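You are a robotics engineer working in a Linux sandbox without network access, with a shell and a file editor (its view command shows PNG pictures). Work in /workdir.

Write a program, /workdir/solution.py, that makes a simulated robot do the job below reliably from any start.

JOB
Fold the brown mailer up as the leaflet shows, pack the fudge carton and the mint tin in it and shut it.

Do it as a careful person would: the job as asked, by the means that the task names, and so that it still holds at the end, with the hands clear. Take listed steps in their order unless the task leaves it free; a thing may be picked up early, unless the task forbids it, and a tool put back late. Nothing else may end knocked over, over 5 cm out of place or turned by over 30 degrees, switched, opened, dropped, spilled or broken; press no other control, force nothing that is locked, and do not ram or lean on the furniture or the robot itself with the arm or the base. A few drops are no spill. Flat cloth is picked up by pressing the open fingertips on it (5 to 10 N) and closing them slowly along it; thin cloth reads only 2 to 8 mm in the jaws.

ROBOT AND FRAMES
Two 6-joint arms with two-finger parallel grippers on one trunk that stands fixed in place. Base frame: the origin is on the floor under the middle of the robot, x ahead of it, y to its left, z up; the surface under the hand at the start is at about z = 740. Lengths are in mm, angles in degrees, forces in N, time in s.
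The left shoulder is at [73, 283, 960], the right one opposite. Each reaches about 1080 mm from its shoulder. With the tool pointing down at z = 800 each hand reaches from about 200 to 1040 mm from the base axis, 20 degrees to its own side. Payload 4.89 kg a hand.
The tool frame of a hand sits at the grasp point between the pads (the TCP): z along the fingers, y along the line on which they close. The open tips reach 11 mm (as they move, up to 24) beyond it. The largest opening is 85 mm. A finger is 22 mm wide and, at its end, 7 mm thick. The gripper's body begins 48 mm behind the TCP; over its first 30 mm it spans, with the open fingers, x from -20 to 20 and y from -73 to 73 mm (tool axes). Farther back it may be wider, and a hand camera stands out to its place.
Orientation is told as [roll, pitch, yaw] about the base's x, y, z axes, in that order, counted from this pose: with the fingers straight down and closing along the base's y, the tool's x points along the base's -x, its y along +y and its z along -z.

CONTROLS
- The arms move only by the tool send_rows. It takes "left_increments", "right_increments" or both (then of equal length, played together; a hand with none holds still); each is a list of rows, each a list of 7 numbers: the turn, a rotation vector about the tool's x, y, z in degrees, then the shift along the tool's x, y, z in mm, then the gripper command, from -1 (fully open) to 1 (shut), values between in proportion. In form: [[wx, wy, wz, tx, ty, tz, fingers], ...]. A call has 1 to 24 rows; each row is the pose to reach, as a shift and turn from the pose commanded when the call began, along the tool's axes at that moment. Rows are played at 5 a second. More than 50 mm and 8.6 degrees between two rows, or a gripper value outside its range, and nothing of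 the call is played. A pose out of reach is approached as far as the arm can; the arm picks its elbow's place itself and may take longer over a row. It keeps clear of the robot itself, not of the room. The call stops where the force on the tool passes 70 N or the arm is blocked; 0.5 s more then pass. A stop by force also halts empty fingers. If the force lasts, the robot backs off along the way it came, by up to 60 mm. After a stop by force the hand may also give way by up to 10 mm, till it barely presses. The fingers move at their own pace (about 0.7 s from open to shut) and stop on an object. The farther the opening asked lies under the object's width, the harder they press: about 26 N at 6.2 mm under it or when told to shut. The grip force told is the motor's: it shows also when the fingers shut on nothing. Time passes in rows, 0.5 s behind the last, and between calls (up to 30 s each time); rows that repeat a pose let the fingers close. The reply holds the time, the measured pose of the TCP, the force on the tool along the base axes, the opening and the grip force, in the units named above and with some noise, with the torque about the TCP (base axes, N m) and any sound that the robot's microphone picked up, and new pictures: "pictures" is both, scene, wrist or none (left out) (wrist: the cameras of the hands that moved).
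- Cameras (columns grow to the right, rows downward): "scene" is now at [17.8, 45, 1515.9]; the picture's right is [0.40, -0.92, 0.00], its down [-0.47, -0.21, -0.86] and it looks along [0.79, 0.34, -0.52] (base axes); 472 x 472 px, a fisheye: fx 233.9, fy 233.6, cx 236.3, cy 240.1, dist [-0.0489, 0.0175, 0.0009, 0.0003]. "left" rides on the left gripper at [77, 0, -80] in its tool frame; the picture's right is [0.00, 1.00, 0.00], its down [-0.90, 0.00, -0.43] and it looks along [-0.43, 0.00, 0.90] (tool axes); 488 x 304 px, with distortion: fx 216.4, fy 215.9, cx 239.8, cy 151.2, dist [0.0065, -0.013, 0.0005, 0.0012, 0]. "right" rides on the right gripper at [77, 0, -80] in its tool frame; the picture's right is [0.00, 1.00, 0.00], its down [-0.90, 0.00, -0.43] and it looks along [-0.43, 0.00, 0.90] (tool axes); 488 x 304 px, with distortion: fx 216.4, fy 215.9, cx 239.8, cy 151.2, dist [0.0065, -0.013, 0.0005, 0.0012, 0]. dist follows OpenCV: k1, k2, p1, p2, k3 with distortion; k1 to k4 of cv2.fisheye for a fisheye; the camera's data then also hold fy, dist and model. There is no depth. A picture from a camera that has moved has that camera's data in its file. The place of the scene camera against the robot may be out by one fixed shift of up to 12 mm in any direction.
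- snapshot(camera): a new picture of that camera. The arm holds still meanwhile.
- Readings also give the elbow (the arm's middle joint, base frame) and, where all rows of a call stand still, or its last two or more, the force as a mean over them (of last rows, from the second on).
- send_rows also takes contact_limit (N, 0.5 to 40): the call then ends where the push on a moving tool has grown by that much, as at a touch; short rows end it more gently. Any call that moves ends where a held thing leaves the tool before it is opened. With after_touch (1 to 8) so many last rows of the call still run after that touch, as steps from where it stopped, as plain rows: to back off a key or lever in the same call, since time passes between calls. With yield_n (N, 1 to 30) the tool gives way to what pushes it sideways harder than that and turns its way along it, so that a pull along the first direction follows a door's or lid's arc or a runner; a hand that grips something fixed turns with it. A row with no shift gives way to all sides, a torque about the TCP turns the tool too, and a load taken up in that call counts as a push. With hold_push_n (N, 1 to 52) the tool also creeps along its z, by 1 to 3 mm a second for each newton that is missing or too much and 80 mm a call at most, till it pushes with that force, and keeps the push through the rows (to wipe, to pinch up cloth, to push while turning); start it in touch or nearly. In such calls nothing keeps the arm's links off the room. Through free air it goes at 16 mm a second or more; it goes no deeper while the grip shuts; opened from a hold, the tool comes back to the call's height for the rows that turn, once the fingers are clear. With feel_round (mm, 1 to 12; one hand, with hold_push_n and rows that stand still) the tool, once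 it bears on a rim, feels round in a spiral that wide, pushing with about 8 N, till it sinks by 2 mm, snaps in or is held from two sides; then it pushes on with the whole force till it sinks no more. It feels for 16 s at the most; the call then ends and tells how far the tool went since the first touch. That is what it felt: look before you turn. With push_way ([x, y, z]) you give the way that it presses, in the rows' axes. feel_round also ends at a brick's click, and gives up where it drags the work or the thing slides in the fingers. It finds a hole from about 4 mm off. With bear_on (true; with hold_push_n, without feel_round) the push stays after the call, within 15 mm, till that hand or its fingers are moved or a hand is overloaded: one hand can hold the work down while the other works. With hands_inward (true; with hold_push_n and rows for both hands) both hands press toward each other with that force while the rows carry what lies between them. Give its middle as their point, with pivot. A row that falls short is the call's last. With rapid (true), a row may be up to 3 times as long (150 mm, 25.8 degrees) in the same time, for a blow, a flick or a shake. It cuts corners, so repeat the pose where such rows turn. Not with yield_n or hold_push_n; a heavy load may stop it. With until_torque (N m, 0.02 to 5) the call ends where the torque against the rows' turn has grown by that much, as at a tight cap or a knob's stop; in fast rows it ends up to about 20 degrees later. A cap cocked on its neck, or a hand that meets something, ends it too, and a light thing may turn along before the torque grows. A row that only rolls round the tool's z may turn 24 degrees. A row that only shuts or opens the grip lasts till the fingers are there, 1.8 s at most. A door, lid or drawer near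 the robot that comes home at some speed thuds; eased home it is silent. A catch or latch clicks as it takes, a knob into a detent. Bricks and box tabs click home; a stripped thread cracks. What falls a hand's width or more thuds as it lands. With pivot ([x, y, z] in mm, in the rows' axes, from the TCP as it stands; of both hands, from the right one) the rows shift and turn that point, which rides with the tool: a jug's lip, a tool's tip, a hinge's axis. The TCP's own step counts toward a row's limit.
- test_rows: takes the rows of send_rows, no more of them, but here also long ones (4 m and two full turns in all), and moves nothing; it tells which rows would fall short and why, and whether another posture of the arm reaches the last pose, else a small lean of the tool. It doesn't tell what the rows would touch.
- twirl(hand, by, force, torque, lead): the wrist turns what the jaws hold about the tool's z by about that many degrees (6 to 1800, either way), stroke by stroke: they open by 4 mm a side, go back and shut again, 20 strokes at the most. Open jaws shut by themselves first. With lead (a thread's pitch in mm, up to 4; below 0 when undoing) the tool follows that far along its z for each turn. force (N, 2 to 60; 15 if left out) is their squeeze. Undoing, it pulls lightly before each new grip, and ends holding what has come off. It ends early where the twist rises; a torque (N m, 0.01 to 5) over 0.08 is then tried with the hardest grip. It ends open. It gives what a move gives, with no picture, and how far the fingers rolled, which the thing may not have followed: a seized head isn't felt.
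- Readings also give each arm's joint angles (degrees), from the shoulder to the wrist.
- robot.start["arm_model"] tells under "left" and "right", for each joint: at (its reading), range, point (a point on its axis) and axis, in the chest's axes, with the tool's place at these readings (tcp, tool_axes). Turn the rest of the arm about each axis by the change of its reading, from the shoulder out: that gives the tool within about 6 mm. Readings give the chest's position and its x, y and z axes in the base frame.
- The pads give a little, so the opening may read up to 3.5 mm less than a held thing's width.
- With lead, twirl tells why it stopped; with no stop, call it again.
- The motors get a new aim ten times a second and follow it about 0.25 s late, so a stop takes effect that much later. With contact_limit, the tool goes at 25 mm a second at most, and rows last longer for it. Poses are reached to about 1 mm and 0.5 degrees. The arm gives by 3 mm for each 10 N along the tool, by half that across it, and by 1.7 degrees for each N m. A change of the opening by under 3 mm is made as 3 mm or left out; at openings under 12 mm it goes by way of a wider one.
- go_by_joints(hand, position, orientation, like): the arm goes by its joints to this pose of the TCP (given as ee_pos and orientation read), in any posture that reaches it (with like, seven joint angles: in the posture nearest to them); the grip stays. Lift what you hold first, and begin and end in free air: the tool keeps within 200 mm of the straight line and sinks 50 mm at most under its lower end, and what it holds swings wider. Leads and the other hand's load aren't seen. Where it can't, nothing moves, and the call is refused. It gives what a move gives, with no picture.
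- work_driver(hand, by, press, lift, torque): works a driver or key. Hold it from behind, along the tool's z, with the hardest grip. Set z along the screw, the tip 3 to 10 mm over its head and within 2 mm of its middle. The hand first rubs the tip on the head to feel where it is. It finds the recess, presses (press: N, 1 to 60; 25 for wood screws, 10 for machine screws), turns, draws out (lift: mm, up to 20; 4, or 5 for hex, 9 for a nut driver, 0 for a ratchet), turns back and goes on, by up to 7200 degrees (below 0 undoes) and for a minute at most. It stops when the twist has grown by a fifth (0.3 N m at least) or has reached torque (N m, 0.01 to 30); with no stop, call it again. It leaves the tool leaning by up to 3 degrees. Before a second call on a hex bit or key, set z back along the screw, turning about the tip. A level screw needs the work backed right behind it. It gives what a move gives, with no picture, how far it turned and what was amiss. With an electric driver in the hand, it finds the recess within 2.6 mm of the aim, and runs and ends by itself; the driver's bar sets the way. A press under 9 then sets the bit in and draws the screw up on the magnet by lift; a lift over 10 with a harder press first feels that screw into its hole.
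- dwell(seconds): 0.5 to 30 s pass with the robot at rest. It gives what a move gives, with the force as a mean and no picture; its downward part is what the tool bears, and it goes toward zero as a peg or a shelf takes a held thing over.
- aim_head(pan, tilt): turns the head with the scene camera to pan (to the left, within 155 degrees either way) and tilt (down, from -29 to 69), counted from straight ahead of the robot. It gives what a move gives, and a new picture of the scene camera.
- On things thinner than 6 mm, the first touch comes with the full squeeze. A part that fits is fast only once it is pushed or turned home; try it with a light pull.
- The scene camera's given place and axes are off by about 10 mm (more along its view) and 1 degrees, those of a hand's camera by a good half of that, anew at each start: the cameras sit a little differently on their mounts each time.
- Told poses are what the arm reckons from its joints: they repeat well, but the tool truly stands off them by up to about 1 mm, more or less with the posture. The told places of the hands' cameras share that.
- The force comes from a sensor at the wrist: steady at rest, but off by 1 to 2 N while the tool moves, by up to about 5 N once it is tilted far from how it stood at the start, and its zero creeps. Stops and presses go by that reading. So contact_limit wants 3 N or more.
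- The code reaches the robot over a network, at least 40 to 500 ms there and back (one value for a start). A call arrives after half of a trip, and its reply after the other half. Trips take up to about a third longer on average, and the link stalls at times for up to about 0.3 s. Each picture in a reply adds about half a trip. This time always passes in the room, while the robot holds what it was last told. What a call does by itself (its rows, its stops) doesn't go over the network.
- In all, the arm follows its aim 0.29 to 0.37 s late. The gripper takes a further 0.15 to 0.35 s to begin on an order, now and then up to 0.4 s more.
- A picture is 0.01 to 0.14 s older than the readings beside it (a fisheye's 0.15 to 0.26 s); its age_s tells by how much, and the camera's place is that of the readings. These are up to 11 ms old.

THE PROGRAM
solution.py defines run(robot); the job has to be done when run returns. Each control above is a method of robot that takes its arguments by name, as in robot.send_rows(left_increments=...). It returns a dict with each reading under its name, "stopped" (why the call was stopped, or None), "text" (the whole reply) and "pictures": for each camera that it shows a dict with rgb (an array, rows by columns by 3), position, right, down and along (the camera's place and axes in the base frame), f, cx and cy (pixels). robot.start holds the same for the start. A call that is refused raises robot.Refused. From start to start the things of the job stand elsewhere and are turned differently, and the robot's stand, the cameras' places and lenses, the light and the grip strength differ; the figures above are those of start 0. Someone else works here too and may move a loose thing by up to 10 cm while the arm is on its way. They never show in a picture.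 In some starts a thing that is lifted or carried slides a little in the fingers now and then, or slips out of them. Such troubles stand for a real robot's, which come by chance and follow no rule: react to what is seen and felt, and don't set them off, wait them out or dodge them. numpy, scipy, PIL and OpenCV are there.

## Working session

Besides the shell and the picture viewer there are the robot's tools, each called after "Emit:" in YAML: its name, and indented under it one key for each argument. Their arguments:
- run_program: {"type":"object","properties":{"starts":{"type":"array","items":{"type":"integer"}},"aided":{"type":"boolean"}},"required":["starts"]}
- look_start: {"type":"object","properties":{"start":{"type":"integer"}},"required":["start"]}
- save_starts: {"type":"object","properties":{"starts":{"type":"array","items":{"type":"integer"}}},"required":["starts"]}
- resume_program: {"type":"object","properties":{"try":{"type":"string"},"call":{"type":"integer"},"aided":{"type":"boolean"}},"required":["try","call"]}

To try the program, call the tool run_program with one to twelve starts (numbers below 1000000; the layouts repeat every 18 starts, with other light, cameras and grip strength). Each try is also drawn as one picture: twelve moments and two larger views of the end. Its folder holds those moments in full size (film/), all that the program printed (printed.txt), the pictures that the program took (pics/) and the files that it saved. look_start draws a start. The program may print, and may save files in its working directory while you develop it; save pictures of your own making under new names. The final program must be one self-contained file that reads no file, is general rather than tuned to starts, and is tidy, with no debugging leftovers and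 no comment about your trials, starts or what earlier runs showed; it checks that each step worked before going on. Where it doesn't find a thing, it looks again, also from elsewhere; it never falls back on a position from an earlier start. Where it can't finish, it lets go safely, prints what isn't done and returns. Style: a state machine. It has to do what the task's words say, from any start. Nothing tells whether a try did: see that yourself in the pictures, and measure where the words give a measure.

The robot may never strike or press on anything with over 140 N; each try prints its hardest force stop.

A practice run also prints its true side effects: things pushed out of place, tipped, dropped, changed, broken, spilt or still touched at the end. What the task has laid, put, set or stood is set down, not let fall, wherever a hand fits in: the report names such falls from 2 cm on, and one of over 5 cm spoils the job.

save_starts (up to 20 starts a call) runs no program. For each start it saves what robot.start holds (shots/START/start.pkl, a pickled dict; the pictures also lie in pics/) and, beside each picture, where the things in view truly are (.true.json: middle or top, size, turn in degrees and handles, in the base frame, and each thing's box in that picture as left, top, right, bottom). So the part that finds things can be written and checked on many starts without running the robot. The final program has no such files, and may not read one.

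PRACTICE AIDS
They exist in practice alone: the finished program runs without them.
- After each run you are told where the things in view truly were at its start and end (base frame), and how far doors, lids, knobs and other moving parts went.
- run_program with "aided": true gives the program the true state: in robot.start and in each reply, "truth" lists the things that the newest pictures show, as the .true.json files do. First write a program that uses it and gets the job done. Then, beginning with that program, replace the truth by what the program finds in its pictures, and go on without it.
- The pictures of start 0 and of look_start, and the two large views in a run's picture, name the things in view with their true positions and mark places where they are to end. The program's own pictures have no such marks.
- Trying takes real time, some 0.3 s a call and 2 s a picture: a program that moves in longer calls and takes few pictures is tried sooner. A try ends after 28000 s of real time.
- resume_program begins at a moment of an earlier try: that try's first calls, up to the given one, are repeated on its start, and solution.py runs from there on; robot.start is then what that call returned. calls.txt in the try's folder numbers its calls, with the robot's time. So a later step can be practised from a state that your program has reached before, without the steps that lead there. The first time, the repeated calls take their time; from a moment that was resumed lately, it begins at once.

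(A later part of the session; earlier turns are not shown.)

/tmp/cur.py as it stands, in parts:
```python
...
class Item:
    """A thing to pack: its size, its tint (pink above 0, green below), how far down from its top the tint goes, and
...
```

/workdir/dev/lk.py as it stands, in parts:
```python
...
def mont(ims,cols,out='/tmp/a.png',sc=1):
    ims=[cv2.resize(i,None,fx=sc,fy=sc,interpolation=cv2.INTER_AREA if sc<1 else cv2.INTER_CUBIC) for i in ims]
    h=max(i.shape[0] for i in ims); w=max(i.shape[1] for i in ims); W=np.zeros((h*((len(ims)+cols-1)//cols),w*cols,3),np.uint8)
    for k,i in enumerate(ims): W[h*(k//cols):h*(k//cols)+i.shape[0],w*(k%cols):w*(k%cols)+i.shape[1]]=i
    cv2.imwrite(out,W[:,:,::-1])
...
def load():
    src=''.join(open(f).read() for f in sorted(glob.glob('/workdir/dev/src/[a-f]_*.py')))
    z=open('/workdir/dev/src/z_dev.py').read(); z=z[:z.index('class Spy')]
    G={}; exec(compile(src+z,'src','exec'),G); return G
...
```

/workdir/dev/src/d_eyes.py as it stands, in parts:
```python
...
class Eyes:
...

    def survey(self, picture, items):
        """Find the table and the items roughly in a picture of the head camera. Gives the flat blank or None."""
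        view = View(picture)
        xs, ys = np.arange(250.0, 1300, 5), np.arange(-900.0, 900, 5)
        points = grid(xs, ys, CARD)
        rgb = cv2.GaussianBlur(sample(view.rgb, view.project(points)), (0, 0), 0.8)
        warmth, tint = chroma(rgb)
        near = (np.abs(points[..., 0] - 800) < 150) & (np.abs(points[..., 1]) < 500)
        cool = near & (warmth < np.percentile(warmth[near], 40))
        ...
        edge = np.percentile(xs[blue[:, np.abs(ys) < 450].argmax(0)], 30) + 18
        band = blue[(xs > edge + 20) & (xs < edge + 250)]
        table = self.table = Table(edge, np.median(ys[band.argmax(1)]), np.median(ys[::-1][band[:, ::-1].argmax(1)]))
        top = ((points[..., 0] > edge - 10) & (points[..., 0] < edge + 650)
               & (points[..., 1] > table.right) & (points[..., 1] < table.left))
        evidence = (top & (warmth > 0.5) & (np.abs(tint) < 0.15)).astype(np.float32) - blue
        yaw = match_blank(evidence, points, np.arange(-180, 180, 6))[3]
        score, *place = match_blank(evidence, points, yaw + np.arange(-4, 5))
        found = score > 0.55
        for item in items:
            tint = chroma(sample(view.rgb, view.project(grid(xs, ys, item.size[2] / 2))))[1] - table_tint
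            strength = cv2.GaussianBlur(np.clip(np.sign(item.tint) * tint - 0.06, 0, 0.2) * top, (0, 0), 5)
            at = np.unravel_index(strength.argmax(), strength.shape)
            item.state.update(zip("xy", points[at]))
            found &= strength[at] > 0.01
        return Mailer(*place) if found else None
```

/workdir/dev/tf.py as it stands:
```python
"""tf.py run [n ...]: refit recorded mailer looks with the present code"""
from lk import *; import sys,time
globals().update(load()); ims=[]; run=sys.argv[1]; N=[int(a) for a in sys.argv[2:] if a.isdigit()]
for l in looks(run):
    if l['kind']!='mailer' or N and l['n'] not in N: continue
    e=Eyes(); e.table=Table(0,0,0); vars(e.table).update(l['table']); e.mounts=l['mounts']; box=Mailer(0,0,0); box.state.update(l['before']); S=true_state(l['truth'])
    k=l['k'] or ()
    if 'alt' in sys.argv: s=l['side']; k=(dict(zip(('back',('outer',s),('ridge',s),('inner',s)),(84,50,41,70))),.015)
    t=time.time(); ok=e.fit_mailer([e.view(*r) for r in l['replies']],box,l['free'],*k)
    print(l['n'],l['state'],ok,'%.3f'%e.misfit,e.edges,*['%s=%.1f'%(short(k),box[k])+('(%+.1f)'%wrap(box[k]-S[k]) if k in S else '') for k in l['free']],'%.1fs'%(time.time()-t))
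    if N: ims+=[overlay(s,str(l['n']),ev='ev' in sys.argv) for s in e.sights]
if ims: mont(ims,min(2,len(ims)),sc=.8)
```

Emit:
run_program:
  starts: [28,29,30,31,32,33,34,35]
  aided: true

```text
start 28: the program ran to its end; ended at 892 s after 350 calls; force stops 0; side effects: none; picture: runs/053_start28/film.png
truly, at the start (base frame, mm): brown mailer middle [600.0, -55.0, 741.0], turned -126.0 degrees; fudge carton middle [848.0, 172.0, 749.0], turned -10.0 degrees; brown mailer inside top [603.0, -57.0, 743.0], turned -126.0 degrees; mint tin middle [743.0, -298.0, 749.0], turned 178.0 degrees; brown mailer left front ear middle [598.0, 81.0, 741.0], turned to -0.0 degrees (shut 90.0, open 0.0); brown mailer front wall middle [533.0, -6.0, 741.0], turned to 0.0 degrees (shut 90.0, open 0.0); brown mailer left outer wall middle [670.0, 40.0, 741.0], turned to -0.0 degrees (shut 90.0, open 0.0); brown mailer left wall top middle [689.0, 67.0, 741.0], turned to 0.0 degrees (shut 90.0, open 0.0); brown mailer left inner wall middle [708.0, 93.0, 741.0], turned to 0.0 degrees (shut 90.0, open 0.0); brown mailer right inner wall middle [492.0, -203.0, 741.0], turned to 0.0 degrees (shut 90.0, open 0.0); brown mailer right wall top middle [511.0, -177.0, 741.0], turned to 0.0 degrees (shut 90.0, open 0.0); brown mailer right outer wall middle [531.0, -150.0, 741.0], turned to -0.0 degrees (shut 90.0, open 0.0); brown mailer right back ear middle [602.0, -191.0, 741.0], turned to 0.0 degrees (shut 90.0, open 0.0); brown mailer left back ear middle [731.0, -16.0, 741.0], turned to 0.0 degrees (shut 90.0, open 0.0); brown mailer right front ear middle [470.0, -94.0, 741.0], turned to -0.0 degrees (shut 90.0, open 0.0); brown mailer right lid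 wing middle [676.0, -232.0, 741.0], turned to 0.0 degrees (shut 90.0, open 0.0)
truly, at the end (base frame, mm): brown mailer middle [620.0, 0.0, 741.0], turned -90.0 degrees; fudge carton middle [651.0, 2.0, 752.0], turned -90.0 degrees; brown mailer inside top [624.0, 0.0, 743.0], turned -90.0 degrees; mint tin middle [602.0, 0.0, 752.0], turned 90.0 degrees
truly, parts that move: brown mailer left front ear turns from 90 (shut) to 0 (open) degrees: -0 at the start, -0 to 156.8 on the way, 89.5 at the end; brown mailer front wall turns from 90 (shut) to 0 (open) degrees: 0 at the start, 0 to 124.5 on the way, 89.2 at the end; brown mailer left outer wall turns from 90 (shut) to 0 (open) degrees: -0 at the start, -0 to 90.5 on the way, 89.5 at the end; brown mailer left wall top turns from 90 (shut) to 0 (open) degrees: 0 at the start, 0 to 95.7 on the way, 89 at the end; brown mailer left inner wall turns from 90 (shut) to 0 (open) degrees: 0 at the start, 0 to 101.9 on the way, 90.3 at the end; brown mailer right inner wall turns from 90 (shut) to 0 (open) degrees: 0 at the start, 0 to 119.3 on the way, 91.3 at the end; brown mailer right wall top turns from 90 (shut) to 0 (open) degrees: 0 at the start, 0 to 91 on the way, 88 at the end; brown mailer right outer wall turns from 90 (shut) to 0 (open) degrees: -0 at the start, -0 to 90.6 on the way, 89.5 at the end
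survey+@0   survey [ 5.  0. -2.] [ 483.   40. -650.  580.]
calibrate+@4   calibrate True [ 0.9 -0.4 -0.3]
clear_table+@26 clear_table-@40 clear_table+@54 line_up+@54 drag+@57 line_up+@62 drag+@65 line_up+@70 drag+@73 line_up+@78 front_wall+@81 back_wall+@93 push_back+@101 turn_to_front+@111 take_hold+@117 ears+@126 hand_over+@138 ears-@143 straighten-@155 outer_wall-@161 hand_over-@173 outer_wall+@178 inner_wall+@190 hand_over+@204 inner_wall-@209 let_go-@222 pack-@223 check_item-@238 slide-@241 check_item-@250 pack-@254   item[261] m True 0.000 moved [ 25.5 -61. ] in box [459.8  51.5] (array([ 0.2, -0.7]), -0.5, 0)
pack+@262 check_item+@277 hold_side-@281 turn_wing-@287 plough_wing-@293   fit[301] True 0.000 110 x=619(-0.0) y=0(+0.2) ya=-90(-0.2) li=-4(+4.1) LW=94(+1.8)
hold_side+@304 turn_wing+@310 plough_wing+@316 flap+@325 shut+@334 END call 349 t 892.0
  T[350] end d[-0.9 -0.4] 0.3 t0 f[-3.1 30.6 12. ] 0 m[ -0.8 -18.4  12. ] 0

start 29: the program ran to its end; ended at 835 s after 318 calls; force stops 0; side effects: none; picture: runs/053_start29/film.png
truly, at the start (base frame, mm): brown mailer middle [760.0, -45.0, 741.0], turned 19.0 degrees; fudge carton middle [846.0, 247.0, 749.0], turned -148.0 degrees; brown mailer inside top [759.0, -41.0, 743.0], turned 19.0 degrees; mint tin middle [699.0, -325.0, 749.0], turned 166.0 degrees; brown mailer left inner wall middle [587.0, -104.0, 741.0], turned to 0.0 degrees (shut 90.0, open 0.0); brown mailer left front ear middle [684.0, -157.0, 741.0], turned to -0.0 degrees (shut 90.0, open 0.0); brown mailer left wall top middle [618.0, -93.0, 741.0], turned to -0.0 degrees (shut 90.0, open 0.0); brown mailer left outer wall middle [649.0, -83.0, 741.0], turned to -0.0 degrees (shut 90.0, open 0.0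); brown mailer tuck flap middle [682.0, 186.0, 741.0], turned to -0.0 degrees (shut 90.0, open 0.0); brown mailer left lid wing middle [614.0, 81.0, 741.0], turned to 0.0 degrees (shut 90.0, open 0.0); brown mailer lid middle [707.0, 112.0, 741.0], turned to -0.0 degrees (shut 90.0, open 0.0); brown mailer left back ear middle [631.0, -2.0, 741.0], turned to 0.0 degrees (shut 90.0, open 0.0); brown mailer front wall middle [787.0, -123.0, 741.0], turned to 0.0 degrees (shut 90.0, open 0.0); brown mailer right lid wing middle [800.0, 144.0, 741.0], turned to 0.0 degrees (shut 90.0, open 0.0); brown mailer back wall middle [734.0, 35.0, 741.0], turned to -0.0 degrees (shut 90.0, open 0.0); brown mailer right back ear middle [837.0, 68.0, 741.0], turned to 0.0 degrees (shut 90.0, open 0.0)
truly, at the end (base frame, mm): brown mailer middle [660.0, 0.0, 741.0], turned -90.0 degrees; fudge carton middle [692.0, 1.0, 752.0], turned 89.0 degrees; brown mailer inside top [664.0, 0.0, 743.0], turned -90.0 degrees; mint tin middle [642.0, 0.0, 752.0], turned 89.0 degrees
truly, parts that move: brown mailer left inner wall turns from 90 (shut) to 0 (open) degrees: 0 at the start, 0 to 109.6 on the way, 91.7 at the end; brown mailer left front ear turns from 90 (shut) to 0 (open) degrees: -0 at the start, -0 to 158.6 on the way, 89.5 at the end; brown mailer left wall top turns from 90 (shut) to 0 (open) degrees: -0 at the start, -0 to 90.5 on the way, 87.6 at the end; brown mailer left outer wall turns from 90 (shut) to 0 (open) degrees: -0 at the start, -0 to 90.6 on the way, 89.5 at the end; brown mailer tuck flap turns from 90 (shut) to 0 (open) degrees: -0 at the start, -1.1 to 109 on the way, 88.2 at the end; brown mailer left lid wing turns from 90 (shut) to 0 (open) degrees: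 0 at the start, 0 to 165.2 on the way, 95.9 at the end; brown mailer lid turns from 90 (shut) to 0 (open) degrees: -0 at the start, -18.4 to 91.3 on the way, 91.3 at the end; brown mailer left back ear turns from 90 (shut) to 0 (open) degrees: 0 at the start, -14.1 to 163 on the way, 89.5 at the end
survey+@0   survey [25. 15.  1.] [ 583.   40. -645.  665.]
calibrate+@2   calibrate True [ 0.1 -0.5  0.3]
clear_table+@24 clear_table-@38 line_up-@38 drag-@41 line_up-@46 front_wall-@49 back_wall-@61 push_back-@69 turn_to_front-@79 take_hold-@85 ears-@94 hand_over-@106 ears+@111 straighten+@123 outer_wall+@129 hand_over+@141 outer_wall-@146 inner_wall-@158 hand_over-@172 inner_wall+@177 let_go+@189 pack+@190 check_item-@205 slide-@208 check_item-@217 pack-@221   item[228] m True 0.001 moved [ 4.5 81.9] in box [241.3  43.2] (array([-0.8,  0.9]), -0.1, 0)
pack+@229 check_item+@244 hold_side-@248 turn_wing-@254 plough_wing-@260 hold_side+@271 turn_wing+@277 plough_wing+@283 flap+@292 shut+@302 END call 317 t 835.0
  T[318] end d[-0.   0.6] 0.3 t0 f[-1.2 32.6 12. ] -1 m[  0.1 -17.4  12. ] -1

start 30: the program ran to its end; ended at 887 s after 331 calls; force stops 0; side effects: none; picture: runs/053_start30/film.png
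truly, at the start (base frame, mm): brown mailer middle [624.0, -95.0, 741.0], turned -152.0 degrees; fudge carton middle [691.0, 251.0, 749.0], turned -163.0 degrees; brown mailer inside top [626.0, -98.0, 743.0], turned -152.0 degrees; mint tin middle [786.0, -386.0, 749.0], turned -117.0 degrees; brown mailer right lid wing middle [615.0, -288.0, 741.0], turned to 0.0 degrees (shut 90.0, open 0.0); brown mailer front wall middle [585.0, -21.0, 741.0], turned to 0.0 degrees (shut 90.0, open 0.0); brown mailer tuck flap middle [739.0, -310.0, 741.0], turned to -0.0 degrees (shut 90.0, open 0.0); brown mailer left front ear middle [681.0, 29.0, 741.0], turned to -0.0 degrees (shut 90.0, open 0.0); brown mailer lid middle [702.0, -241.0, 741.0], turned to -0.0 degrees (shut 90.0, open 0.0); brown mailer right front ear middle [490.0, -73.0, 741.0], turned to -0.0 degrees (shut 90.0, open 0.0); brown mailer right back ear middle [567.0, -218.0, 741.0], turned to 0.0 degrees (shut 90.0, open 0.0); brown mailer left outer wall middle [728.0, -39.0, 741.0], turned to -0.0 degrees (shut 90.0, open 0.0); brown mailer back wall middle [663.0, -169.0, 741.0], turned to -0.0 degrees (shut 90.0, open 0.0); brown mailer left wall top middle [757.0, -24.0, 741.0], turned to 0.0 degrees (shut 90.0, open 0.0); brown mailer right outer wall middle [520.0, -150.0, 741.0], turned to -0.0 degrees (shut 90.0, open 0.0); brown mailer left inner wall middle [786.0, -9.0, 741.0], turned to 0.0 degrees (shut 90.0, open 0.0)
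truly, at the end (base frame, mm): brown mailer middle [620.0, 0.0, 741.0], turned -90.0 degrees; fudge carton middle [652.0, 1.0, 752.0], turned 90.0 degrees; brown mailer inside top [624.0, 0.0, 743.0], turned -90.0 degrees; mint tin middle [602.0, 0.0, 752.0], turned 90.0 degrees
truly, parts that move: brown mailer right lid wing turns from 90 (shut) to 0 (open) degrees: 0 at the start, 0 to 163.1 on the way, 95.6 at the end; brown mailer front wall turns from 90 (shut) to 0 (open) degrees: 0 at the start, 0 to 124.5 on the way, 89.2 at the end; brown mailer tuck flap turns from 90 (shut) to 0 (open) degrees: -0 at the start, -0.8 to 109.6 on the way, 88.2 at the end; brown mailer left front ear turns from 90 (shut) to 0 (open) degrees: -0 at the start, -0 to 157.3 on the way, 89.5 at the end; brown mailer lid turns from 90 (shut) to 0 (open) degrees: -0 at the start, -18.4 to 91.4 on the way, 91.4 at the end; brown mailer right front ear turns from 90 (shut) to 0 (open) degrees: -0 at the start, -0 to 157.1 on the way, 89.5 at the end; brown mailer right back ear turns from 90 (shut) to 0 (open) degrees: 0 at the start, -14.3 to 165.6 on the way, 89.5 at the end; brown mailer left outer wall turns from 90 (shut) to 0 (open) degrees: -0 at the start, -0 to 90.5 on the way, 89.5 at the end
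survey+@0   survey [11. 10. -1.] [ 478.   40. -715.  545.]
calibrate+@2   calibrate True [ 0.9  0.7 -0.4]
clear_table+@24 clear_table-@38 clear_table+@52 line_up+@52 drag+@55 line_up+@60 drag+@63 line_up+@68 front_wall+@71 back_wall+@83 push_back+@91 turn_to_front+@101 take_hold+@107 ears+@116 hand_over+@128 ears-@133 straighten-@145 outer_wall-@151 hand_over-@163 outer_wall+@168 inner_wall+@180 hand_over+@194 inner_wall-@199 let_go-@211 pack-@212 check_item-@227 slide-@230 check_item-@239 pack-@243 check_item+@258 hold_side-@262 turn_wing-@268 plough_wing-@274   fit[282] True 0.000 123 x=619(+0.2) y=-0(-0.3) ya=-90(-0.4) li=-2(+4.1) LW=94(+1.1)
hold_side+@285 turn_wing+@291 plough_wing+@297 flap+@306 shut+@315 END call 330 t 886.0
  T[331] end d[-0.4 -0. ] 0.1 t0 f[-1.4 32.  12. ] 0 m[ -0.3 -18.   12. ] 0

start 31: the program ran to its end; ended at 806 s after 319 calls; force stops 0; side effects: none; picture: runs/053_start31/film.png
truly, at the start (base frame, mm): brown mailer middle [600.0, 56.0, 741.0], turned -139.0 degrees; fudge carton middle [770.0, 398.0, 749.0], turned -145.0 degrees; brown mailer inside top [603.0, 53.0, 743.0], turned -139.0 degrees; mint tin middle [665.0, -248.0, 749.0], turned -146.0 degrees; brown mailer right lid wing middle [635.0, -134.0, 741.0], turned to 0.0 degrees (shut 90.0, open 0.0); brown mailer right back ear middle [572.0, -77.0, 741.0], turned to 0.0 degrees (shut 90.0, open 0.0); brown mailer right wall top middle [486.0, -43.0, 741.0], turned to 0.0 degrees (shut 90.0, open 0.0); brown mailer right outer wall middle [511.0, -21.0, 741.0], turned to -0.0 degrees (shut 90.0, open 0.0); brown mailer right inner wall middle [462.0, -64.0, 741.0], turned to 0.0 degrees (shut 90.0, open 0.0); brown mailer lid middle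 [709.0, -69.0, 741.0], turned to -0.0 degrees (shut 90.0, open 0.0); brown mailer back wall middle [655.0, -7.0, 741.0], turned to -0.0 degrees (shut 90.0, open 0.0); brown mailer tuck flap middle [760.0, -128.0, 741.0], turned to -0.0 degrees (shut 90.0, open 0.0); brown mailer left front ear middle [628.0, 189.0, 741.0], turned to -0.0 degrees (shut 90.0, open 0.0); brown mailer right front ear middle [464.0, 47.0, 741.0], turned to -0.0 degrees (shut 90.0, open 0.0); brown mailer left inner wall middle [738.0, 176.0, 741.0], turned to 0.0 degrees (shut 90.0, open 0.0); brown mailer left wall top middle [714.0, 155.0, 741.0], turned to 0.0 degrees (shut 90.0, open 0.0)
truly, at the end (base frame, mm): brown mailer middle [620.0, 1.0, 741.0], turned -90.0 degrees; fudge carton middle [651.0, 1.0, 752.0], turned 89.0 degrees; brown mailer inside top [624.0, 1.0, 743.0], turned -90.0 degrees; mint tin middle [600.0, 0.0, 752.0], turned 91.0 degrees
truly, parts that move: brown mailer right lid wing turns from 90 (shut) to 0 (open) degrees: 0 at the start, -0.3 to 159.2 on the way, 89.9 at the end; brown mailer right back ear turns from 90 (shut) to 0 (open) degrees: 0 at the start, -14.9 to 164.3 on the way, 89.5 at the end; brown mailer right wall top turns from 90 (shut) to 0 (open) degrees: 0 at the start, 0 to 89.7 on the way, 86.8 at the end; brown mailer right outer wall turns from 90 (shut) to 0 (open) degrees: -0 at the start, -0 to 90.6 on the way, 89.5 at the end; brown mailer right inner wall turns from 90 (shut) to 0 (open) degrees: 0 at the start, 0 to 120.3 on the way, 92.4 at the end; brown mailer lid turns from 90 (shut) to 0 (open) degrees: -0 at the start, -18.6 to 91.3 on the way, 91.3 at the end; brown mailer back wall turns from 90 (shut) to 0 (open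) degrees: -0 at the start, -0 to 143.3 on the way, 91.2 at the end; brown mailer tuck flap turns from 90 (shut) to 0 (open) degrees: -0 at the start, -0.7 to 108.5 on the way, 88.2 at the end
survey+@0   survey [10. -6.  0.] [ 488.   40. -635.  625.]
calibrate+@2   calibrate True [-0.2 -0.1 -0.3]
clear_table+@24 clear_table+@38 line_up+@38 drag+@41 line_up+@46 drag+@49 line_up+@54 front_wall+@57 back_wall+@69 push_back+@77 turn_to_front+@87 take_hold+@93 ears+@102 hand_over+@114 ears-@119 straighten-@131 outer_wall-@137 hand_over-@149 outer_wall+@154 inner_wall+@166 hand_over+@180 inner_wall-@185 let_go-@199 pack-@200 check_item-@215 slide-@218 check_item-@227 pack-@231 check_item+@246 hold_side-@250 turn_wing-@256 plough_wing-@262 hold_side+@273 turn_wing+@279 plough_wing+@285 flap+@294 shut+@303 END call 318 t 806.2
  T[319] end d[-0.6  0.5] -0.3 t0 f[-0.5 31.5 12. ] -1 m[  0.3 -19.5  12. ] 1

start 32: the program ran to its end; ended at 939 s after 365 calls; force stops 0; side effects: none; picture: runs/053_start32/film.png
truly, at the start (base frame, mm): brown mailer middle [713.0, 16.0, 741.0], turned -56.0 degrees; fudge carton middle [850.0, 259.0, 749.0], turned 60.0 degrees; brown mailer inside top [716.0, 18.0, 743.0], turned -56.0 degrees; mint tin middle [770.0, -246.0, 749.0], turned -94.0 degrees; brown mailer left back ear middle [720.0, 152.0, 741.0], turned to 0.0 degrees (shut 90.0, open 0.0); brown mailer left lid wing middle [795.0, 191.0, 741.0], turned to 0.0 degrees (shut 90.0, open 0.0); brown mailer left inner wall middle [610.0, 167.0, 741.0], turned to 0.0 degrees (shut 90.0, open 0.0); brown mailer left wall top middle [628.0, 141.0, 741.0], turned to 0.0 degrees (shut 90.0, open 0.0); brown mailer left outer wall middle [647.0, 114.0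, 741.0], turned to -0.0 degrees (shut 90.0, open 0.0); brown mailer lid middle [850.0, 109.0, 741.0], turned to -0.0 degrees (shut 90.0, open 0.0); brown mailer back wall middle [782.0, 63.0, 741.0], turned to -0.0 degrees (shut 90.0, open 0.0); brown mailer tuck flap middle [914.0, 153.0, 741.0], turned to -0.0 degrees (shut 90.0, open 0.0); brown mailer left front ear middle [584.0, 59.0, 741.0], turned to -0.0 degrees (shut 90.0, open 0.0); brown mailer right lid wing middle [906.0, 28.0, 741.0], turned to 0.0 degrees (shut 90.0, open 0.0); brown mailer front wall middle [644.0, -31.0, 741.0], turned to 0.0 degrees (shut 90.0, open 0.0); brown mailer right front ear middle [706.0, -120.0, 741.0], turned to -0.0 degrees (shut 90.0, open 0.0)
truly, at the end (base frame, mm): brown mailer middle [619.0, -1.0, 741.0], turned -90.0 degrees; fudge carton middle [649.0, 0.0, 752.0], turned -92.0 degrees; brown mailer inside top [623.0, -1.0, 743.0], turned -90.0 degrees; mint tin middle [602.0, 0.0, 752.0], turned 89.0 degrees
truly, parts that move: brown mailer left back ear turns from 90 (shut) to 0 (open) degrees: 0 at the start, -13.8 to 162.7 on the way, 89.5 at the end; brown mailer left lid wing turns from 90 (shut) to 0 (open) degrees: 0 at the start, 0 to 165 on the way, 96.8 at the end; brown mailer left inner wall turns from 90 (shut) to 0 (open) degrees: 0 at the start, 0 to 119.8 on the way, 91.7 at the end; brown mailer left wall top turns from 90 (shut) to 0 (open) degrees: 0 at the start, 0 to 90.6 on the way, 87.6 at the end; brown mailer left outer wall turns from 90 (shut) to 0 (open) degrees: -0 at the start, -0 to 90.5 on the way, 89.5 at the end; brown mailer lid turns from 90 (shut) to 0 (open) degrees: -0 at the start, -17.9 to 91.3 on the way, 91.3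 at the end; brown mailer back wall turns from 90 (shut) to 0 (open) degrees: -0 at the start, -0 to 142.7 on the way, 91.2 at the end; brown mailer tuck flap turns from 90 (shut) to 0 (open) degrees: -0 at the start, -0.8 to 110.1 on the way, 88.2 at the end
survey+@0   survey [22.  4.  0.] [ 533.   40. -600.  705.]
calibrate+@2   calibrate True [0.5 0.6 0.2]
clear_table+@24 clear_table-@38 clear_table+@52 line_up+@52 drag-@55 line_up-@60 drag-@63 line_up-@68 drag-@71 line_up-@76 front_wall-@79 back_wall-@91 push_back-@99 turn_to_front-@109 take_hold-@115 ears-@124 hand_over-@136 ears+@141 straighten+@153 outer_wall+@159 hand_over+@171 outer_wall-@176 inner_wall-@188 hand_over-@202 inner_wall+@207 let_go+@221 pack+@222 check_item-@237 slide-@240 check_item-@249 slide-@252 check_item-@261 slide-@264 check_item-@273 pack-@277 check_item+@292 hold_side-@296 turn_wing-@302 plough_wing-@308   fit[316] True 0.000 128 x=619(+0.2) y=2(+2.1) ya=-90(-0.2) li=-1(+5.1) LW=100(+2.8)
hold_side+@319 turn_wing+@325 plough_wing+@331 flap+@340 shut+@349 END call 364 t 938.3
  T[365] end d[ 0.5 -0.5] -0.1 t0 f[-0.4 29.5 12. ] -2 m[ -0.5 -17.5  12. ] -1

start 33: the program ran to its end; ended at 1008 s after 353 calls; force stops 0; side effects: none; picture: runs/053_start33/film.png
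truly, at the start (base frame, mm): brown mailer middle [879.0, 77.0, 741.0], turned 45.0 degrees; fudge carton middle [953.0, 312.0, 749.0], turned 136.0 degrees; brown mailer inside top [876.0, 80.0, 743.0], turned 45.0 degrees; mint tin middle [807.0, -152.0, 749.0], turned -21.0 degrees; brown mailer left inner wall middle [748.0, -51.0, 741.0], turned to 0.0 degrees (shut 90.0, open 0.0); brown mailer left wall top middle [771.0, -28.0, 741.0], turned to 0.0 degrees (shut 90.0, open 0.0); brown mailer tuck flap middle [708.0, 251.0, 741.0], turned to -0.0 degrees (shut 90.0, open 0.0); brown mailer left lid wing middle [692.0, 126.0, 741.0], turned to 0.0 degrees (shut 90.0, open 0.0); brown mailer left outer wall middle [795.0, -5.0, 741.0], turned to -0.0 degrees (shut 90.0, open 0.0); brown mailer left front ear middle [859.0, -57.0, 741.0], turned to -0.0 degrees (shut 90.0, open 0.0); brown mailer left back ear middle [744.0, 60.0, 741.0], turned to 0.0 degrees (shut 90.0, open 0.0); brown mailer lid middle [763.0, 195.0, 741.0], turned to -0.0 degrees (shut 90.0, open 0.0); brown mailer right lid wing middle [832.0, 265.0, 741.0], turned to 0.0 degrees (shut 90.0, open 0.0); brown mailer back wall middle [820.0, 137.0, 741.0], turned to -0.0 degrees (shut 90.0, open 0.0)
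truly, at the end (base frame, mm): brown mailer middle [719.0, -1.0, 741.0], turned -90.0 degrees; fudge carton middle [751.0, 0.0, 752.0], turned 90.0 degrees; brown mailer inside top [723.0, -1.0, 743.0], turned -90.0 degrees; mint tin middle [700.0, 0.0, 752.0], turned -91.0 degrees
truly, parts that move: brown mailer left inner wall turns from 90 (shut) to 0 (open) degrees: 0 at the start, 0 to 112.3 on the way, 92.3 at the end; brown mailer left wall top turns from 90 (shut) to 0 (open) degrees: 0 at the start, 0 to 89.9 on the way, 87 at the end; brown mailer tuck flap turns from 90 (shut) to 0 (open) degrees: -0 at the start, -0.8 to 111.3 on the way, 88.2 at the end; brown mailer left lid wing turns from 90 (shut) to 0 (open) degrees: 0 at the start, 0 to 165 on the way, 93.7 at the end; brown mailer left outer wall turns from 90 (shut) to 0 (open) degrees: -0 at the start, -0 to 90.6 on the way, 89.5 at the end; brown mailer left front ear turns from 90 (shut) to 0 (open) degrees: -0 at the start, -0 to 159 on the way, 89.5 at the end; brown mailer left back ear turns from 90 (shut) to 0 (open) degrees: 0 at the start, -12.8 to 163.4 on the way, 89.5 at the end; brown mailer lid turns from 90 (shut) to 0 (open) degrees: -0 at the start, -17.6 to 91.4 on the way, 91.4 at the end
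survey+@0   survey [ 6. -2.  0.] [ 628.   40. -585.  680.]
calibrate+@2   calibrate True [-1.8 -0.9 -0.5]
clear_table+@24 clear_table-@34 clear_table-@48 clear_table+@62 line_up+@62 drag-@65 line_up-@70 drag-@73 line_up-@78 drag-@81 line_up-@86 front_wall-@89 back_wall-@101 push_back-@109 turn_to_front-@119 take_hold-@125 ears-@134 hand_over-@146 ears+@151 straighten+@163 outer_wall+@169 hand_over+@181 outer_wall-@186 inner_wall-@198 hand_over-@212 inner_wall+@217 let_go+@232 pack+@233 check_item-@248 slide-@251 check_item-@260 pack-@264 check_item+@279 hold_side-@283 turn_wing-@289 plough_wing-@295   fit[303] True 0.000 128 x=721(-1.2) y=1(+0.8) ya=-91(-0.6) li=-1(+4.2) LW=95(+1.6)
hold_side+@306 turn_wing+@312 plough_wing+@318 flap+@327 shut+@337 END call 352 t 1006.6
  T[353] end d[ 0.3 -0.1] 0.4 t0 f[-0.9 31.9 12. ] 0 m[ -0.6 -19.1  12. ] -1

start 34: the program ran to its end; ended at 900 s after 346 calls; force stops 0; side effects: none; picture: runs/053_start34/film.png
truly, at the start (base frame, mm): brown mailer middle [734.0, 10.0, 741.0], turned -54.0 degrees; fudge carton middle [1009.0, 293.0, 749.0], turned 40.0 degrees; brown mailer inside top [737.0, 13.0, 743.0], turned -54.0 degrees; mint tin middle [951.0, -318.0, 749.0], turned -25.0 degrees; brown mailer left inner wall middle [625.0, 158.0, 741.0], turned to 0.0 degrees (shut 90.0, open 0.0); brown mailer left wall top middle [645.0, 132.0, 741.0], turned to 0.0 degrees (shut 90.0, open 0.0); brown mailer left back ear middle [736.0, 147.0, 741.0], turned to 0.0 degrees (shut 90.0, open 0.0); brown mailer left outer wall middle [664.0, 105.0, 741.0], turned to -0.0 degrees (shut 90.0, open 0.0); brown mailer left lid wing middle [809.0, 188.0, 741.0], turned to 0.0 degrees (shut 90.0, open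 0.0); brown mailer left front ear middle [603.0, 49.0, 741.0], turned to -0.0 degrees (shut 90.0, open 0.0); brown mailer back wall middle [801.0, 60.0, 741.0], turned to -0.0 degrees (shut 90.0, open 0.0); brown mailer lid middle [867.0, 108.0, 741.0], turned to -0.0 degrees (shut 90.0, open 0.0); brown mailer tuck flap middle [930.0, 155.0, 741.0], turned to -0.0 degrees (shut 90.0, open 0.0); brown mailer front wall middle [667.0, -39.0, 741.0], turned to 0.0 degrees (shut 90.0, open 0.0)
truly, at the end (base frame, mm): brown mailer middle [712.0, 0.0, 741.0], turned -90.0 degrees; fudge carton middle [743.0, 0.0, 752.0], turned -90.0 degrees; brown mailer inside top [716.0, 0.0, 743.0], turned -90.0 degrees; mint tin middle [696.0, -1.0, 752.0], turned -90.0 degrees
truly, parts that move: brown mailer left inner wall turns from 90 (shut) to 0 (open) degrees: 0 at the start, 0 to 120.2 on the way, 93.1 at the end; brown mailer left wall top turns from 90 (shut) to 0 (open) degrees: 0 at the start, 0 to 89.1 on the way, 86.2 at the end; brown mailer left back ear turns from 90 (shut) to 0 (open) degrees: 0 at the start, -13.3 to 163.9 on the way, 89.5 at the end; brown mailer left outer wall turns from 90 (shut) to 0 (open) degrees: -0 at the start, -0 to 90.6 on the way, 89.5 at the end; brown mailer left lid wing turns from 90 (shut) to 0 (open) degrees: 0 at the start, -0.1 to 162.4 on the way, 95.2 at the end; brown mailer left front ear turns from 90 (shut) to 0 (open) degrees: -0 at the start, -0 to 157.8 on the way, 89.5 at the end; brown mailer back wall turns from 90 (shut) to 0 (open) degrees: -0 at the start, -0 to 142.5 on the way, 91.1 at the end; brown mailer lid turns from 90 (shut) to 0 (open) degrees: -0 at the start, -17.5 to 91.4 on the way, 91.4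 at the end
survey+@0   survey [-9. 20.  0.] [ 603.   40. -610.  665.]
calibrate+@2   calibrate True [-0.3  0.1  0.1]
clear_table+@24 line_up+@24 drag-@27 line_up-@32 drag-@35 line_up-@40 drag-@43 line_up-@48 front_wall-@51 back_wall-@63 push_back-@71 turn_to_front-@81 take_hold-@87 ears-@96 hand_over-@108 ears+@113 straighten+@125 outer_wall+@131 hand_over+@143 outer_wall-@148 inner_wall-@160 hand_over-@176 inner_wall+@181 let_go+@193 pack+@194 pack-@204 check_item-@219 slide-@222 check_item-@231 slide-@234 check_item-@243 pack-@247 pack+@257 check_item+@272 hold_side-@276 turn_wing-@282 plough_wing-@288 hold_side+@299 turn_wing+@305 plough_wing+@311 flap+@320 shut+@330 END call 345 t 899.8
  T[346] end d[-1.7  0.6] 0.0 t0 f[-1.8 31.6 12. ] 0 m[ -0.7 -15.4  12. ] 0

start 35: the program ran to its end; ended at 889 s after 328 calls; force stops 0; side effects: none; picture: runs/053_start35/film.png
truly, at the start (base frame, mm): brown mailer middle [686.0, 136.0, 741.0], turned 124.0 degrees; fudge carton middle [690.0, 504.0, 749.0], turned 47.0 degrees; brown mailer inside top [683.0, 134.0, 743.0], turned 124.0 degrees; mint tin middle [832.0, -175.0, 749.0], turned 118.0 degrees; brown mailer left lid wing middle [603.0, -38.0, 741.0], turned to 0.0 degrees (shut 90.0, open 0.0); brown mailer left back ear middle [678.0, 0.0, 741.0], turned to 0.0 degrees (shut 90.0, open 0.0); brown mailer right inner wall middle [585.0, 289.0, 741.0], turned to 0.0 degrees (shut 90.0, open 0.0); brown mailer lid middle [549.0, 45.0, 741.0], turned to -0.0 degrees (shut 90.0, open 0.0); brown mailer tuck flap middle [484.0, 1.0, 741.0], turned to -0.0 degrees (shut 90.0, open 0.0); brown mailer right wall top middle [603.0, 262.0, 741.0], turned to 0.0 degrees (shut 90.0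, open 0.0); brown mailer left wall top middle [770.0, 11.0, 741.0], turned to 0.0 degrees (shut 90.0, open 0.0); brown mailer left inner wall middle [788.0, -16.0, 741.0], turned to 0.0 degrees (shut 90.0, open 0.0); brown mailer back wall middle [617.0, 90.0, 741.0], turned to -0.0 degrees (shut 90.0, open 0.0); brown mailer left outer wall middle [752.0, 38.0, 741.0], turned to -0.0 degrees (shut 90.0, open 0.0); brown mailer right front ear middle [694.0, 272.0, 741.0], turned to -0.0 degrees (shut 90.0, open 0.0); brown mailer right outer wall middle [621.0, 234.0, 741.0], turned to -0.0 degrees (shut 90.0, open 0.0)
truly, at the end (base frame, mm): brown mailer middle [624.0, 0.0, 741.0], turned -89.0 degrees; brown mailer inside top [628.0, 0.0, 743.0], turned -89.0 degrees; mint tin middle [606.0, 0.0, 752.0], turned 91.0 degrees
truly, parts that move: brown mailer left lid wing turns from 90 (shut) to 0 (open) degrees: 0 at the start, -0.2 to 160.1 on the way, 92.8 at the end; brown mailer left back ear turns from 90 (shut) to 0 (open) degrees: 0 at the start, -16 to 165.3 on the way, 89.5 at the end; brown mailer right inner wall turns from 90 (shut) to 0 (open) degrees: 0 at the start, 0 to 121.4 on the way, 92.3 at the end; brown mailer lid turns from 90 (shut) to 0 (open) degrees: -0 at the start, -19.4 to 91.3 on the way, 91.3 at the end; brown mailer tuck flap turns from 90 (shut) to 0 (open) degrees: -0 at the start, -0.9 to 113.6 on the way, 88.3 at the end; brown mailer right wall top turns from 90 (shut) to 0 (open) degrees: 0 at the start, 0 to 89.9 on the way, 87 at the end; brown mailer left wall top turns from 90 (shut) to 0 (open) degrees: 0 at the start, 0 to 96 on the way, 92.1 at the end; brown mailer left inner wall turns from 90 (shut) to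 0 (open) degrees: 0 at the start, 0 to 100.9 on the way, 87.2 at the end
survey+@0   survey [ 9. -6.  0.] [ 525.   40. -545.  725.]
calibrate+@2   calibrate True [1.1 0.8 0.2]
clear_table+@24 clear_table+@38 line_up+@38 drag+@41 line_up+@46 drag+@49 line_up+@54 drag+@57 line_up+@62 front_wall+@65 back_wall+@77 push_back+@85   fit[93] False 0.019 123 x=665(-2.0) y=57(-0.1) ya=178(-0.4) ba=74(-6.4) li=-5(+1.3)
turn_to_front+@97 take_hold+@103 ears+@112 hand_over+@124 ears-@129 straighten-@141 outer_wall-@147 hand_over-@159 outer_wall+@164 inner_wall+@176 hand_over+@190 inner_wall-@195 let_go-@208 pack-@209 check_item-@224 slide-@227 check_item-@236 pack-@240 check_item+@255 hold_side-@259 turn_wing-@265 plough_wing-@271 hold_side+@282 turn_wing+@288 plough_wing+@294 flap+@303 shut+@312 END call 327 t 888.7
  T[328] end d[-0.4  0.4] 0.3 t0 m[ -0.6 -17.6  12. ] 0
```

```bash
cd /workdir; cp -r dev/src dev/src_v2; for s in 32 34; do grep "item\[\|check_item" runs/053_start$s/fits.txt | cut -c1-130; done; grep -h "plough_wing T" runs/053_start*/fits.txt | cut -c1-112 | sed 's/x=.*li=/li=/'; grep -h "item.*f True" runs/053_start{28,29,30,31,33,35}/fits.txt | grep -v "in box \[ *[0-9][0-9][0-9]\|in box \[-[0-9][0-9][0-9]" | cut -c1-120; cd dev; python3 tf.py 053_start35 93 95 ev
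```

```text
  item[26] f True 0.001 moved [16.7 12.5] in box [124.  249.4] (array([0.1, 0.3]), -0.0, 0)
  item[28] f True 0.001 moved [-0.9  0.1] in box [124.6 248.6] (array([-0.9,  0.4]), -0.0, 0)
  item[37] f True 0.001 moved [1.9 0.8] in box [318.3 179.7] (array([0.3, 0.8]), -0.5, 0)
  item[40] m True 0.002 moved [17.9 -2.8] in box [249.7 -99.8] (array([ 1.3, -0.1]), 0.3, 0)
  item[42] m True 0.001 moved [-1.1  0.4] in box [ 248.7 -100.5] (array([0.2, 0.4]), -0.1, 0)
  item[51] m True 0.001 moved [0.3 0.6] in box [ 309.6 -248.8] (array([ 0.7, -0.4]), -0.1, 0)
  item[227] f True 0.001 moved [ 0.1 -0.1] in box [384.7  47.1] (array([0.4, 0.7]), -0.6, 0)
  item[229] f True 0.001 moved [-0.3 -0. ] in box [384.7  46.8] (array([0. , 0.7]), -0.4, 0)
[239] check_item True 0.000 164 x=627.3(+1.3) y=-2.1(+0.9) ya=-92.6(-0.3) li=-6.2(+0.5) | LR=89 LI=90 LO=90 LFE=90 LBE=90 fr=90 ba
  item[240] f True 0.016 moved [-0.1  0.6] in box [ 0.5 -5.2] (array([-0.9,  0.6]), 1.9, 0)
[251] check_item True 0.000 164 x=629.5(+1.5) y=-2.4(+0.6) ya=-93.1(-0.3) li=-5.1(+1.4) | LR=89 LI=90 LO=90 LFE=90 LBE=90 fr=90 ba
  item[252] f True 0.002 moved [34.1 -3. ] in box [-0.5 26.8] (array([1.2, 0.6]), 0.7, 0)
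[263] check_item True 0.000 161 x=630.2(+1.2) y=-2.4(+0.6) ya=-93.4(+0.1) li=-5.0(+1.4) | LR=89 LI=90 LO=90 LBE=90 LFE=90 ba=89 fr
  item[264] f True 0.002 moved [ 2.  -0.4] in box [-0.7 28.1] (array([1.2, 0.2]), 0.4, 0)
[275] check_item True 0.000 162 x=630.3(+1.3) y=-2.9(+1.1) ya=-93.5(-0.1) li=-4.8(+1.6) | LR=89 LI=90 LO=90 LBE=90 LFE=90 ba=89 fr
  item[276] f True 0.002 moved [ 0.5 -0.9] in box [-1.1 28.5] (array([0.7, 0.3]), 0.0, 0)
  item[282] m True 0.001 moved [-0.2 -0. ] in box [372.1  73.9] (array([ 0.5, -0.4]), -0.1, 0)
  item[284] m True 0.002 moved [-1.   0.2] in box [372.   72.9] (array([-0.4, -0.2]), -0.5, 0)
[294] check_item True 0.001 168 x=631.3(+1.3) y=-3.6(+0.4) ya=-93.3(+0.1) li=-4.6(+1.7) | RR=90 RI=89 RO=90 RBE=90 RFE=90 ba=90 fr
  item[295] m True 0.003 moved [0.5 0.8] in box [ -1.1 -19.2] (array([1.1, 1.5]), -0.4, 0)
  item[199] f True 0.002 moved [31.5 18.1] in box [309.8 285.7] (array([1.1, 0.4]), -0.6, 0)
  item[209] f True 0.001 moved [-0.4 -1.7] in box [301.1 108.1] (array([ 0.6, -0.4]), -0.7, 0)
  item[211] f True 0.001 moved [0.1 0.5] in box [301.6 108.2] (array([0.7, 0.1]), -0.7, 0)
[221] check_item True 0.000 161 x=717.8(-0.2) y=-5.4(-1.4) ya=-92.5(-0.2) li=-5.8(+0.3) | LR=88 LI=91 LO=90 LFE=90 LBE=90 fr=90 ba
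  item[222] f True 0.002 moved [0.4 0.3] in box [ 0.3 -5.6] (array([-0.7, -0.8]), -0.2, 0)
[233] check_item True 0.000 155 x=720.3(+0.3) y=-5.6(-0.6) ya=-93.2(+0.2) li=-4.7(+1.1) | LR=88 LI=92 LO=90 LFE=90 LBE=90 fr=90 ba
  item[234] f True 0.002 moved [33.9 -2.5] in box [-0.3 25.9] (array([ 0.2, -0.3]), -1.0, 0)
[245] check_item True 0.000 162 x=721.3(+0.3) y=-6.0(-1.0) ya=-93.3(+0.1) li=-4.4(+1.4) | LR=88 LI=92 LO=90 LBE=90 LFE=90 ba=90 fr
  item[246] f True 0.002 moved [ 5.3 -0.7] in box [-0.3 30.3] (array([-0.5, -1. ]), -0.2, 0)
  item[252] m True 0.002 moved [ 7.9 -0.6] in box [299.9 247.5] (array([ 0.5, -2.3]), -1.0, 0)
  item[262] m True 0.001 moved [-0.6  1.1] in box [305.9 127.5] (array([-0.4, -2.3]), -0.3, 0)
  item[264] m True 0.001 moved [0.7 1.2] in box [304.6 128.2] (array([ 0.3, -1.1]), -0.2, 0)
[274] check_item True 0.000 156 x=722.3(+1.3) y=-5.8(-0.8) ya=-93.5(-0.0) li=-4.1(+1.7) | RR=92 RI=88 RO=90 RBE=90 RFE=90 ba=90 fr
  item[275] m True 0.003 moved [1. 0.] in box [  1.1 -17.6] (array([0.7, 0.2]), -1.0, 0)
[301] plough_wing True 0.000 110 li=-3.5(+4.1) LW=94.3(+1.8) | RR=89 RF
[324] plough_wing True 0.000 125 li=-4.5(+2.6) RW=91.2(-0.4) | LR=90 LF
[268] plough_wing True 0.004 129 li=-4.0(+1.5) LW=95.8(-0.3) | RR=92 RF
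[291] plough_wing True 0.000 121 li=-2.7(+2.1) RW=97.6(+1.5) | LR=89 L
[282] plough_wing True 0.000 123 li=-2.3(+4.1) LW=94.3(+1.1) | RR=89 R
[305] plough_wing True 0.000 127 li=-3.1(+2.5) RW=96.8(+1.1) | LR=94 LF
[270] plough_wing True 0.000 127 li=-4.2(+2.7) LW=94.4(+0.7) | RR=88 RF
[293] plough_wing True 0.000 125 li=-4.1(+2.5) RW=91.3(+1.4) | LR=88 L
[316] plough_wing True 0.000 128 li=-0.9(+5.1) LW=99.8(+2.8) | RR=90 RF
[339] plough_wing True 0.000 128 li=-3.4(+2.8) RW=95.6(+0.4) | LR=89 L
[303] plough_wing True 0.000 128 li=-1.4(+4.2) LW=95.4(+1.6) | RR=91 RI
[326] plough_wing True 0.000 114 li=-1.3(+3.2) RW=96.6(+0.4) | LR=88 LF
[296] plough_wing True 0.000 130 li=-2.9(+2.3) LW=95.7(+0.3) | RR=92 RF
[319] plough_wing True 0.000 125 li=-3.1(+1.9) RW=94.1(+1.0) | LR=88 L
[279] plough_wing True 0.000 126 li=-4.3(+2.7) LW=94.0(+1.1) | RR=88 RF
[302] plough_wing True 0.000 126 li=-3.7(+2.6) RW=96.2(+1.1) | LR=93 L
  item[241] f True 0.003 moved [ 2.8 -1.1] in box [-0.6  0.3] (array([ 0.3, -1.8]), 0.9, 0)
  item[253] f True 0.002 moved [31.5 -0.6] in box [-0.6 30.5] (array([-0.2, -2.4]), 0.4, 0)
  item[208] f True 0.003 moved [-1.3  0.9] in box [ 1.1 -6.1] (array([-1.9, -0.6]), 1.6, 0)
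  item[220] f True 0.003 moved [37.8 -1.8] in box [ 0.6 30.4] (array([-1.1, -1.4]), -0.2, 0)
  item[230] f True 0.002 moved [-1.  -0.1] in box [ 0.6 -6.2] (array([-0.9, -1. ]), 1.3, 0)
  item[242] f True 0.002 moved [38.5 -2.5] in box [-0.5 30.7] (array([-0.4, -1.5]), -1.3, 0)
  item[218] f True 0.002 moved [-1.2  0.2] in box [ 0.2 -2.3] (array([-1.5,  0.2]), 2.1, 0)
  item[230] f True 0.069 moved [33.8 -2.7] in box [-2.4 30.2] (array([-0.6, -2.4]), -0.3, 0)
  item[251] f True 0.002 moved [-1.7 -0.9] in box [-1.7 -7. ] (array([-2. ,  0.4]), -0.6, 0)
  item[263] f True 0.004 moved [39.9 -1.2] in box [ 0.5 31. ] (array([-1.1,  0.2]), -0.9, 0)
  item[227] f True 0.002 moved [-0.3  0.4] in box [ 1.1 -4.9] (array([-0.9, -0.3]), 0.5, 0)
  item[239] f True 0.003 moved [37.4 -0.7] in box [ 0.1 30.5] (array([-0.5, -0. ]), 0.1, 0)
93 push_back False 0.019 123 x=665.0(-2.0) y=56.9(-0.1) ya=178.5(-0.4) ba=74.0(-6.4) li=-5.0(+1.3) 0.6s
95 push_back True 0.001 129 x=667.9(+1.9) y=57.2(+0.2) ya=178.6(-0.2) ba=78.9(-1.2) li=-4.2(+2.1) 0.1s
```

View /tmp/a.png

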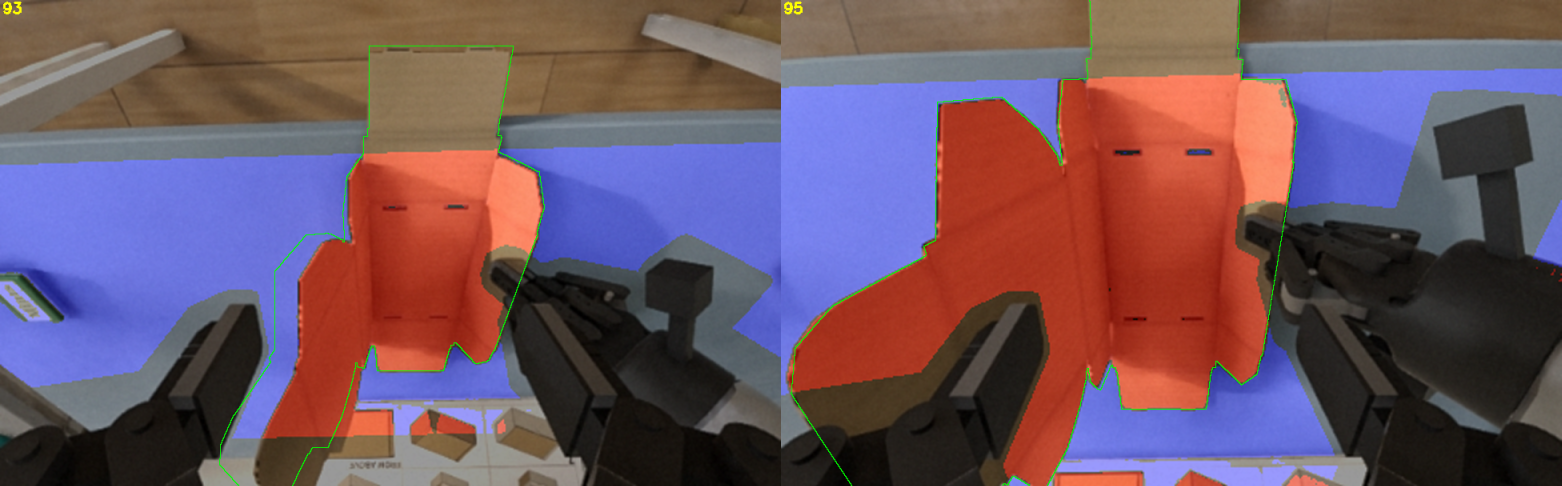

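```bash
cd /workdir/dev; cat > sv.py <<'EOF'
from lk import *; import sys,inspect
G=load(); globals().update(G)
src=open('src/d_eyes.py').read(); i=src.index('    def survey'); body=src[i:].replace("            found &= strength[at] > 0.01","            found &= strength[at] > 0.01; OUT.append('%s %.3f %s'%(item.name[0],strength[at],(points[at][:2]-TR[item.name]['centre'][:2]).round() if item.name in TR else ''))").replace("        found = score > 0.55","        found = score > 0.55; OUT.append('score %.2f'%score)")
G['OUT']=OUT=[]; exec('class E2(Eyes):\n'+body,G); ims=[]
for run in sorted(glob.glob('/workdir/runs/05[23]_*')+glob.glob('/workdir/runs/048_*')):
    for f in sorted(glob.glob(run+'/look_00[2-4].pkl')):
        l=pickle.load(open(f,'rb'))
        if l['kind']!='survey': continue
        G['TR']=l['truth']; OUT.clear(); its=[Item("fudge carton", (95, 40, 18), 0.5, 18), Item("mint tin", (76, 49, 18), -0.36, 6)]
        b=G['E2']().survey(l['picture'],its); print(run[-11:],f[-7:-4],bool(b),*OUT)
        if '28' in run[-2:]: ims.append(np.array(l['picture']['rgb'],np.uint8))
mont(ims,3,sc=1.1)
EOF
python3 sv.py
```

```text
/048_start3 002 True score 0.87 f 0.094 [-4. -8.] m 0.027 [11. -3.]
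/048_start4 002 True score 0.80 f 0.067 [-32.  -7.] m 0.030 [6. 3.]
/048_start5 002 True score 0.80 f 0.080 [-22. -31.] m 0.025 [-39.  17.]
/048_start6 002 True score 0.78 f 0.079 [-44. -23.] m 0.032 [-23.  -6.]
052_start18 002 True score 0.85 f 0.089 [ 3. -2.] m 0.030 [23. -4.]
052_start20 002 True score 0.73 f 0.094 [-2.  2.] m 0.031 [-6. 15.]
052_start25 002 True score 0.87 f 0.079 [-32. -12.] m 0.038 [-17.  28.]
052_start26 002 True score 0.87 f 0.087 [9. 8.] m 0.042 [13.  6.]
053_start28 002 False score 0.17 f 0.078 [-23.  -7.] m 0.000 [-63. 398.]
053_start28 003 False score 0.16 f 0.078 [-28.  -2.] m 0.000 [-53. 408.]
053_start28 004 True score 0.79 f 0.081 [-18. -12.] m 0.032 [-3.  3.]
053_start29 002 True score 0.87 f 0.081 [-6.  8.] m 0.040 [21. 20.]
053_start30 002 True score 0.83 f 0.065 [-16.  -6.] m 0.022 [-11.  11.]
053_start31 002 True score 0.82 f 0.074 [-15. -28.] m 0.038 [0. 8.]
053_start32 002 True score 0.86 f 0.085 [ 5. -9.] m 0.032 [5. 6.]
053_start33 002 True score 0.84 f 0.094 [-8. -7.] m 0.033 [ 8. -8.]
053_start34 002 True score 0.82 f 0.087 [-39.   2.] m 0.035 [-16.  18.]
053_start35 002 True score 0.76 f 0.079 [-15. -29.] m 0.027 [ -7. -10.]
```

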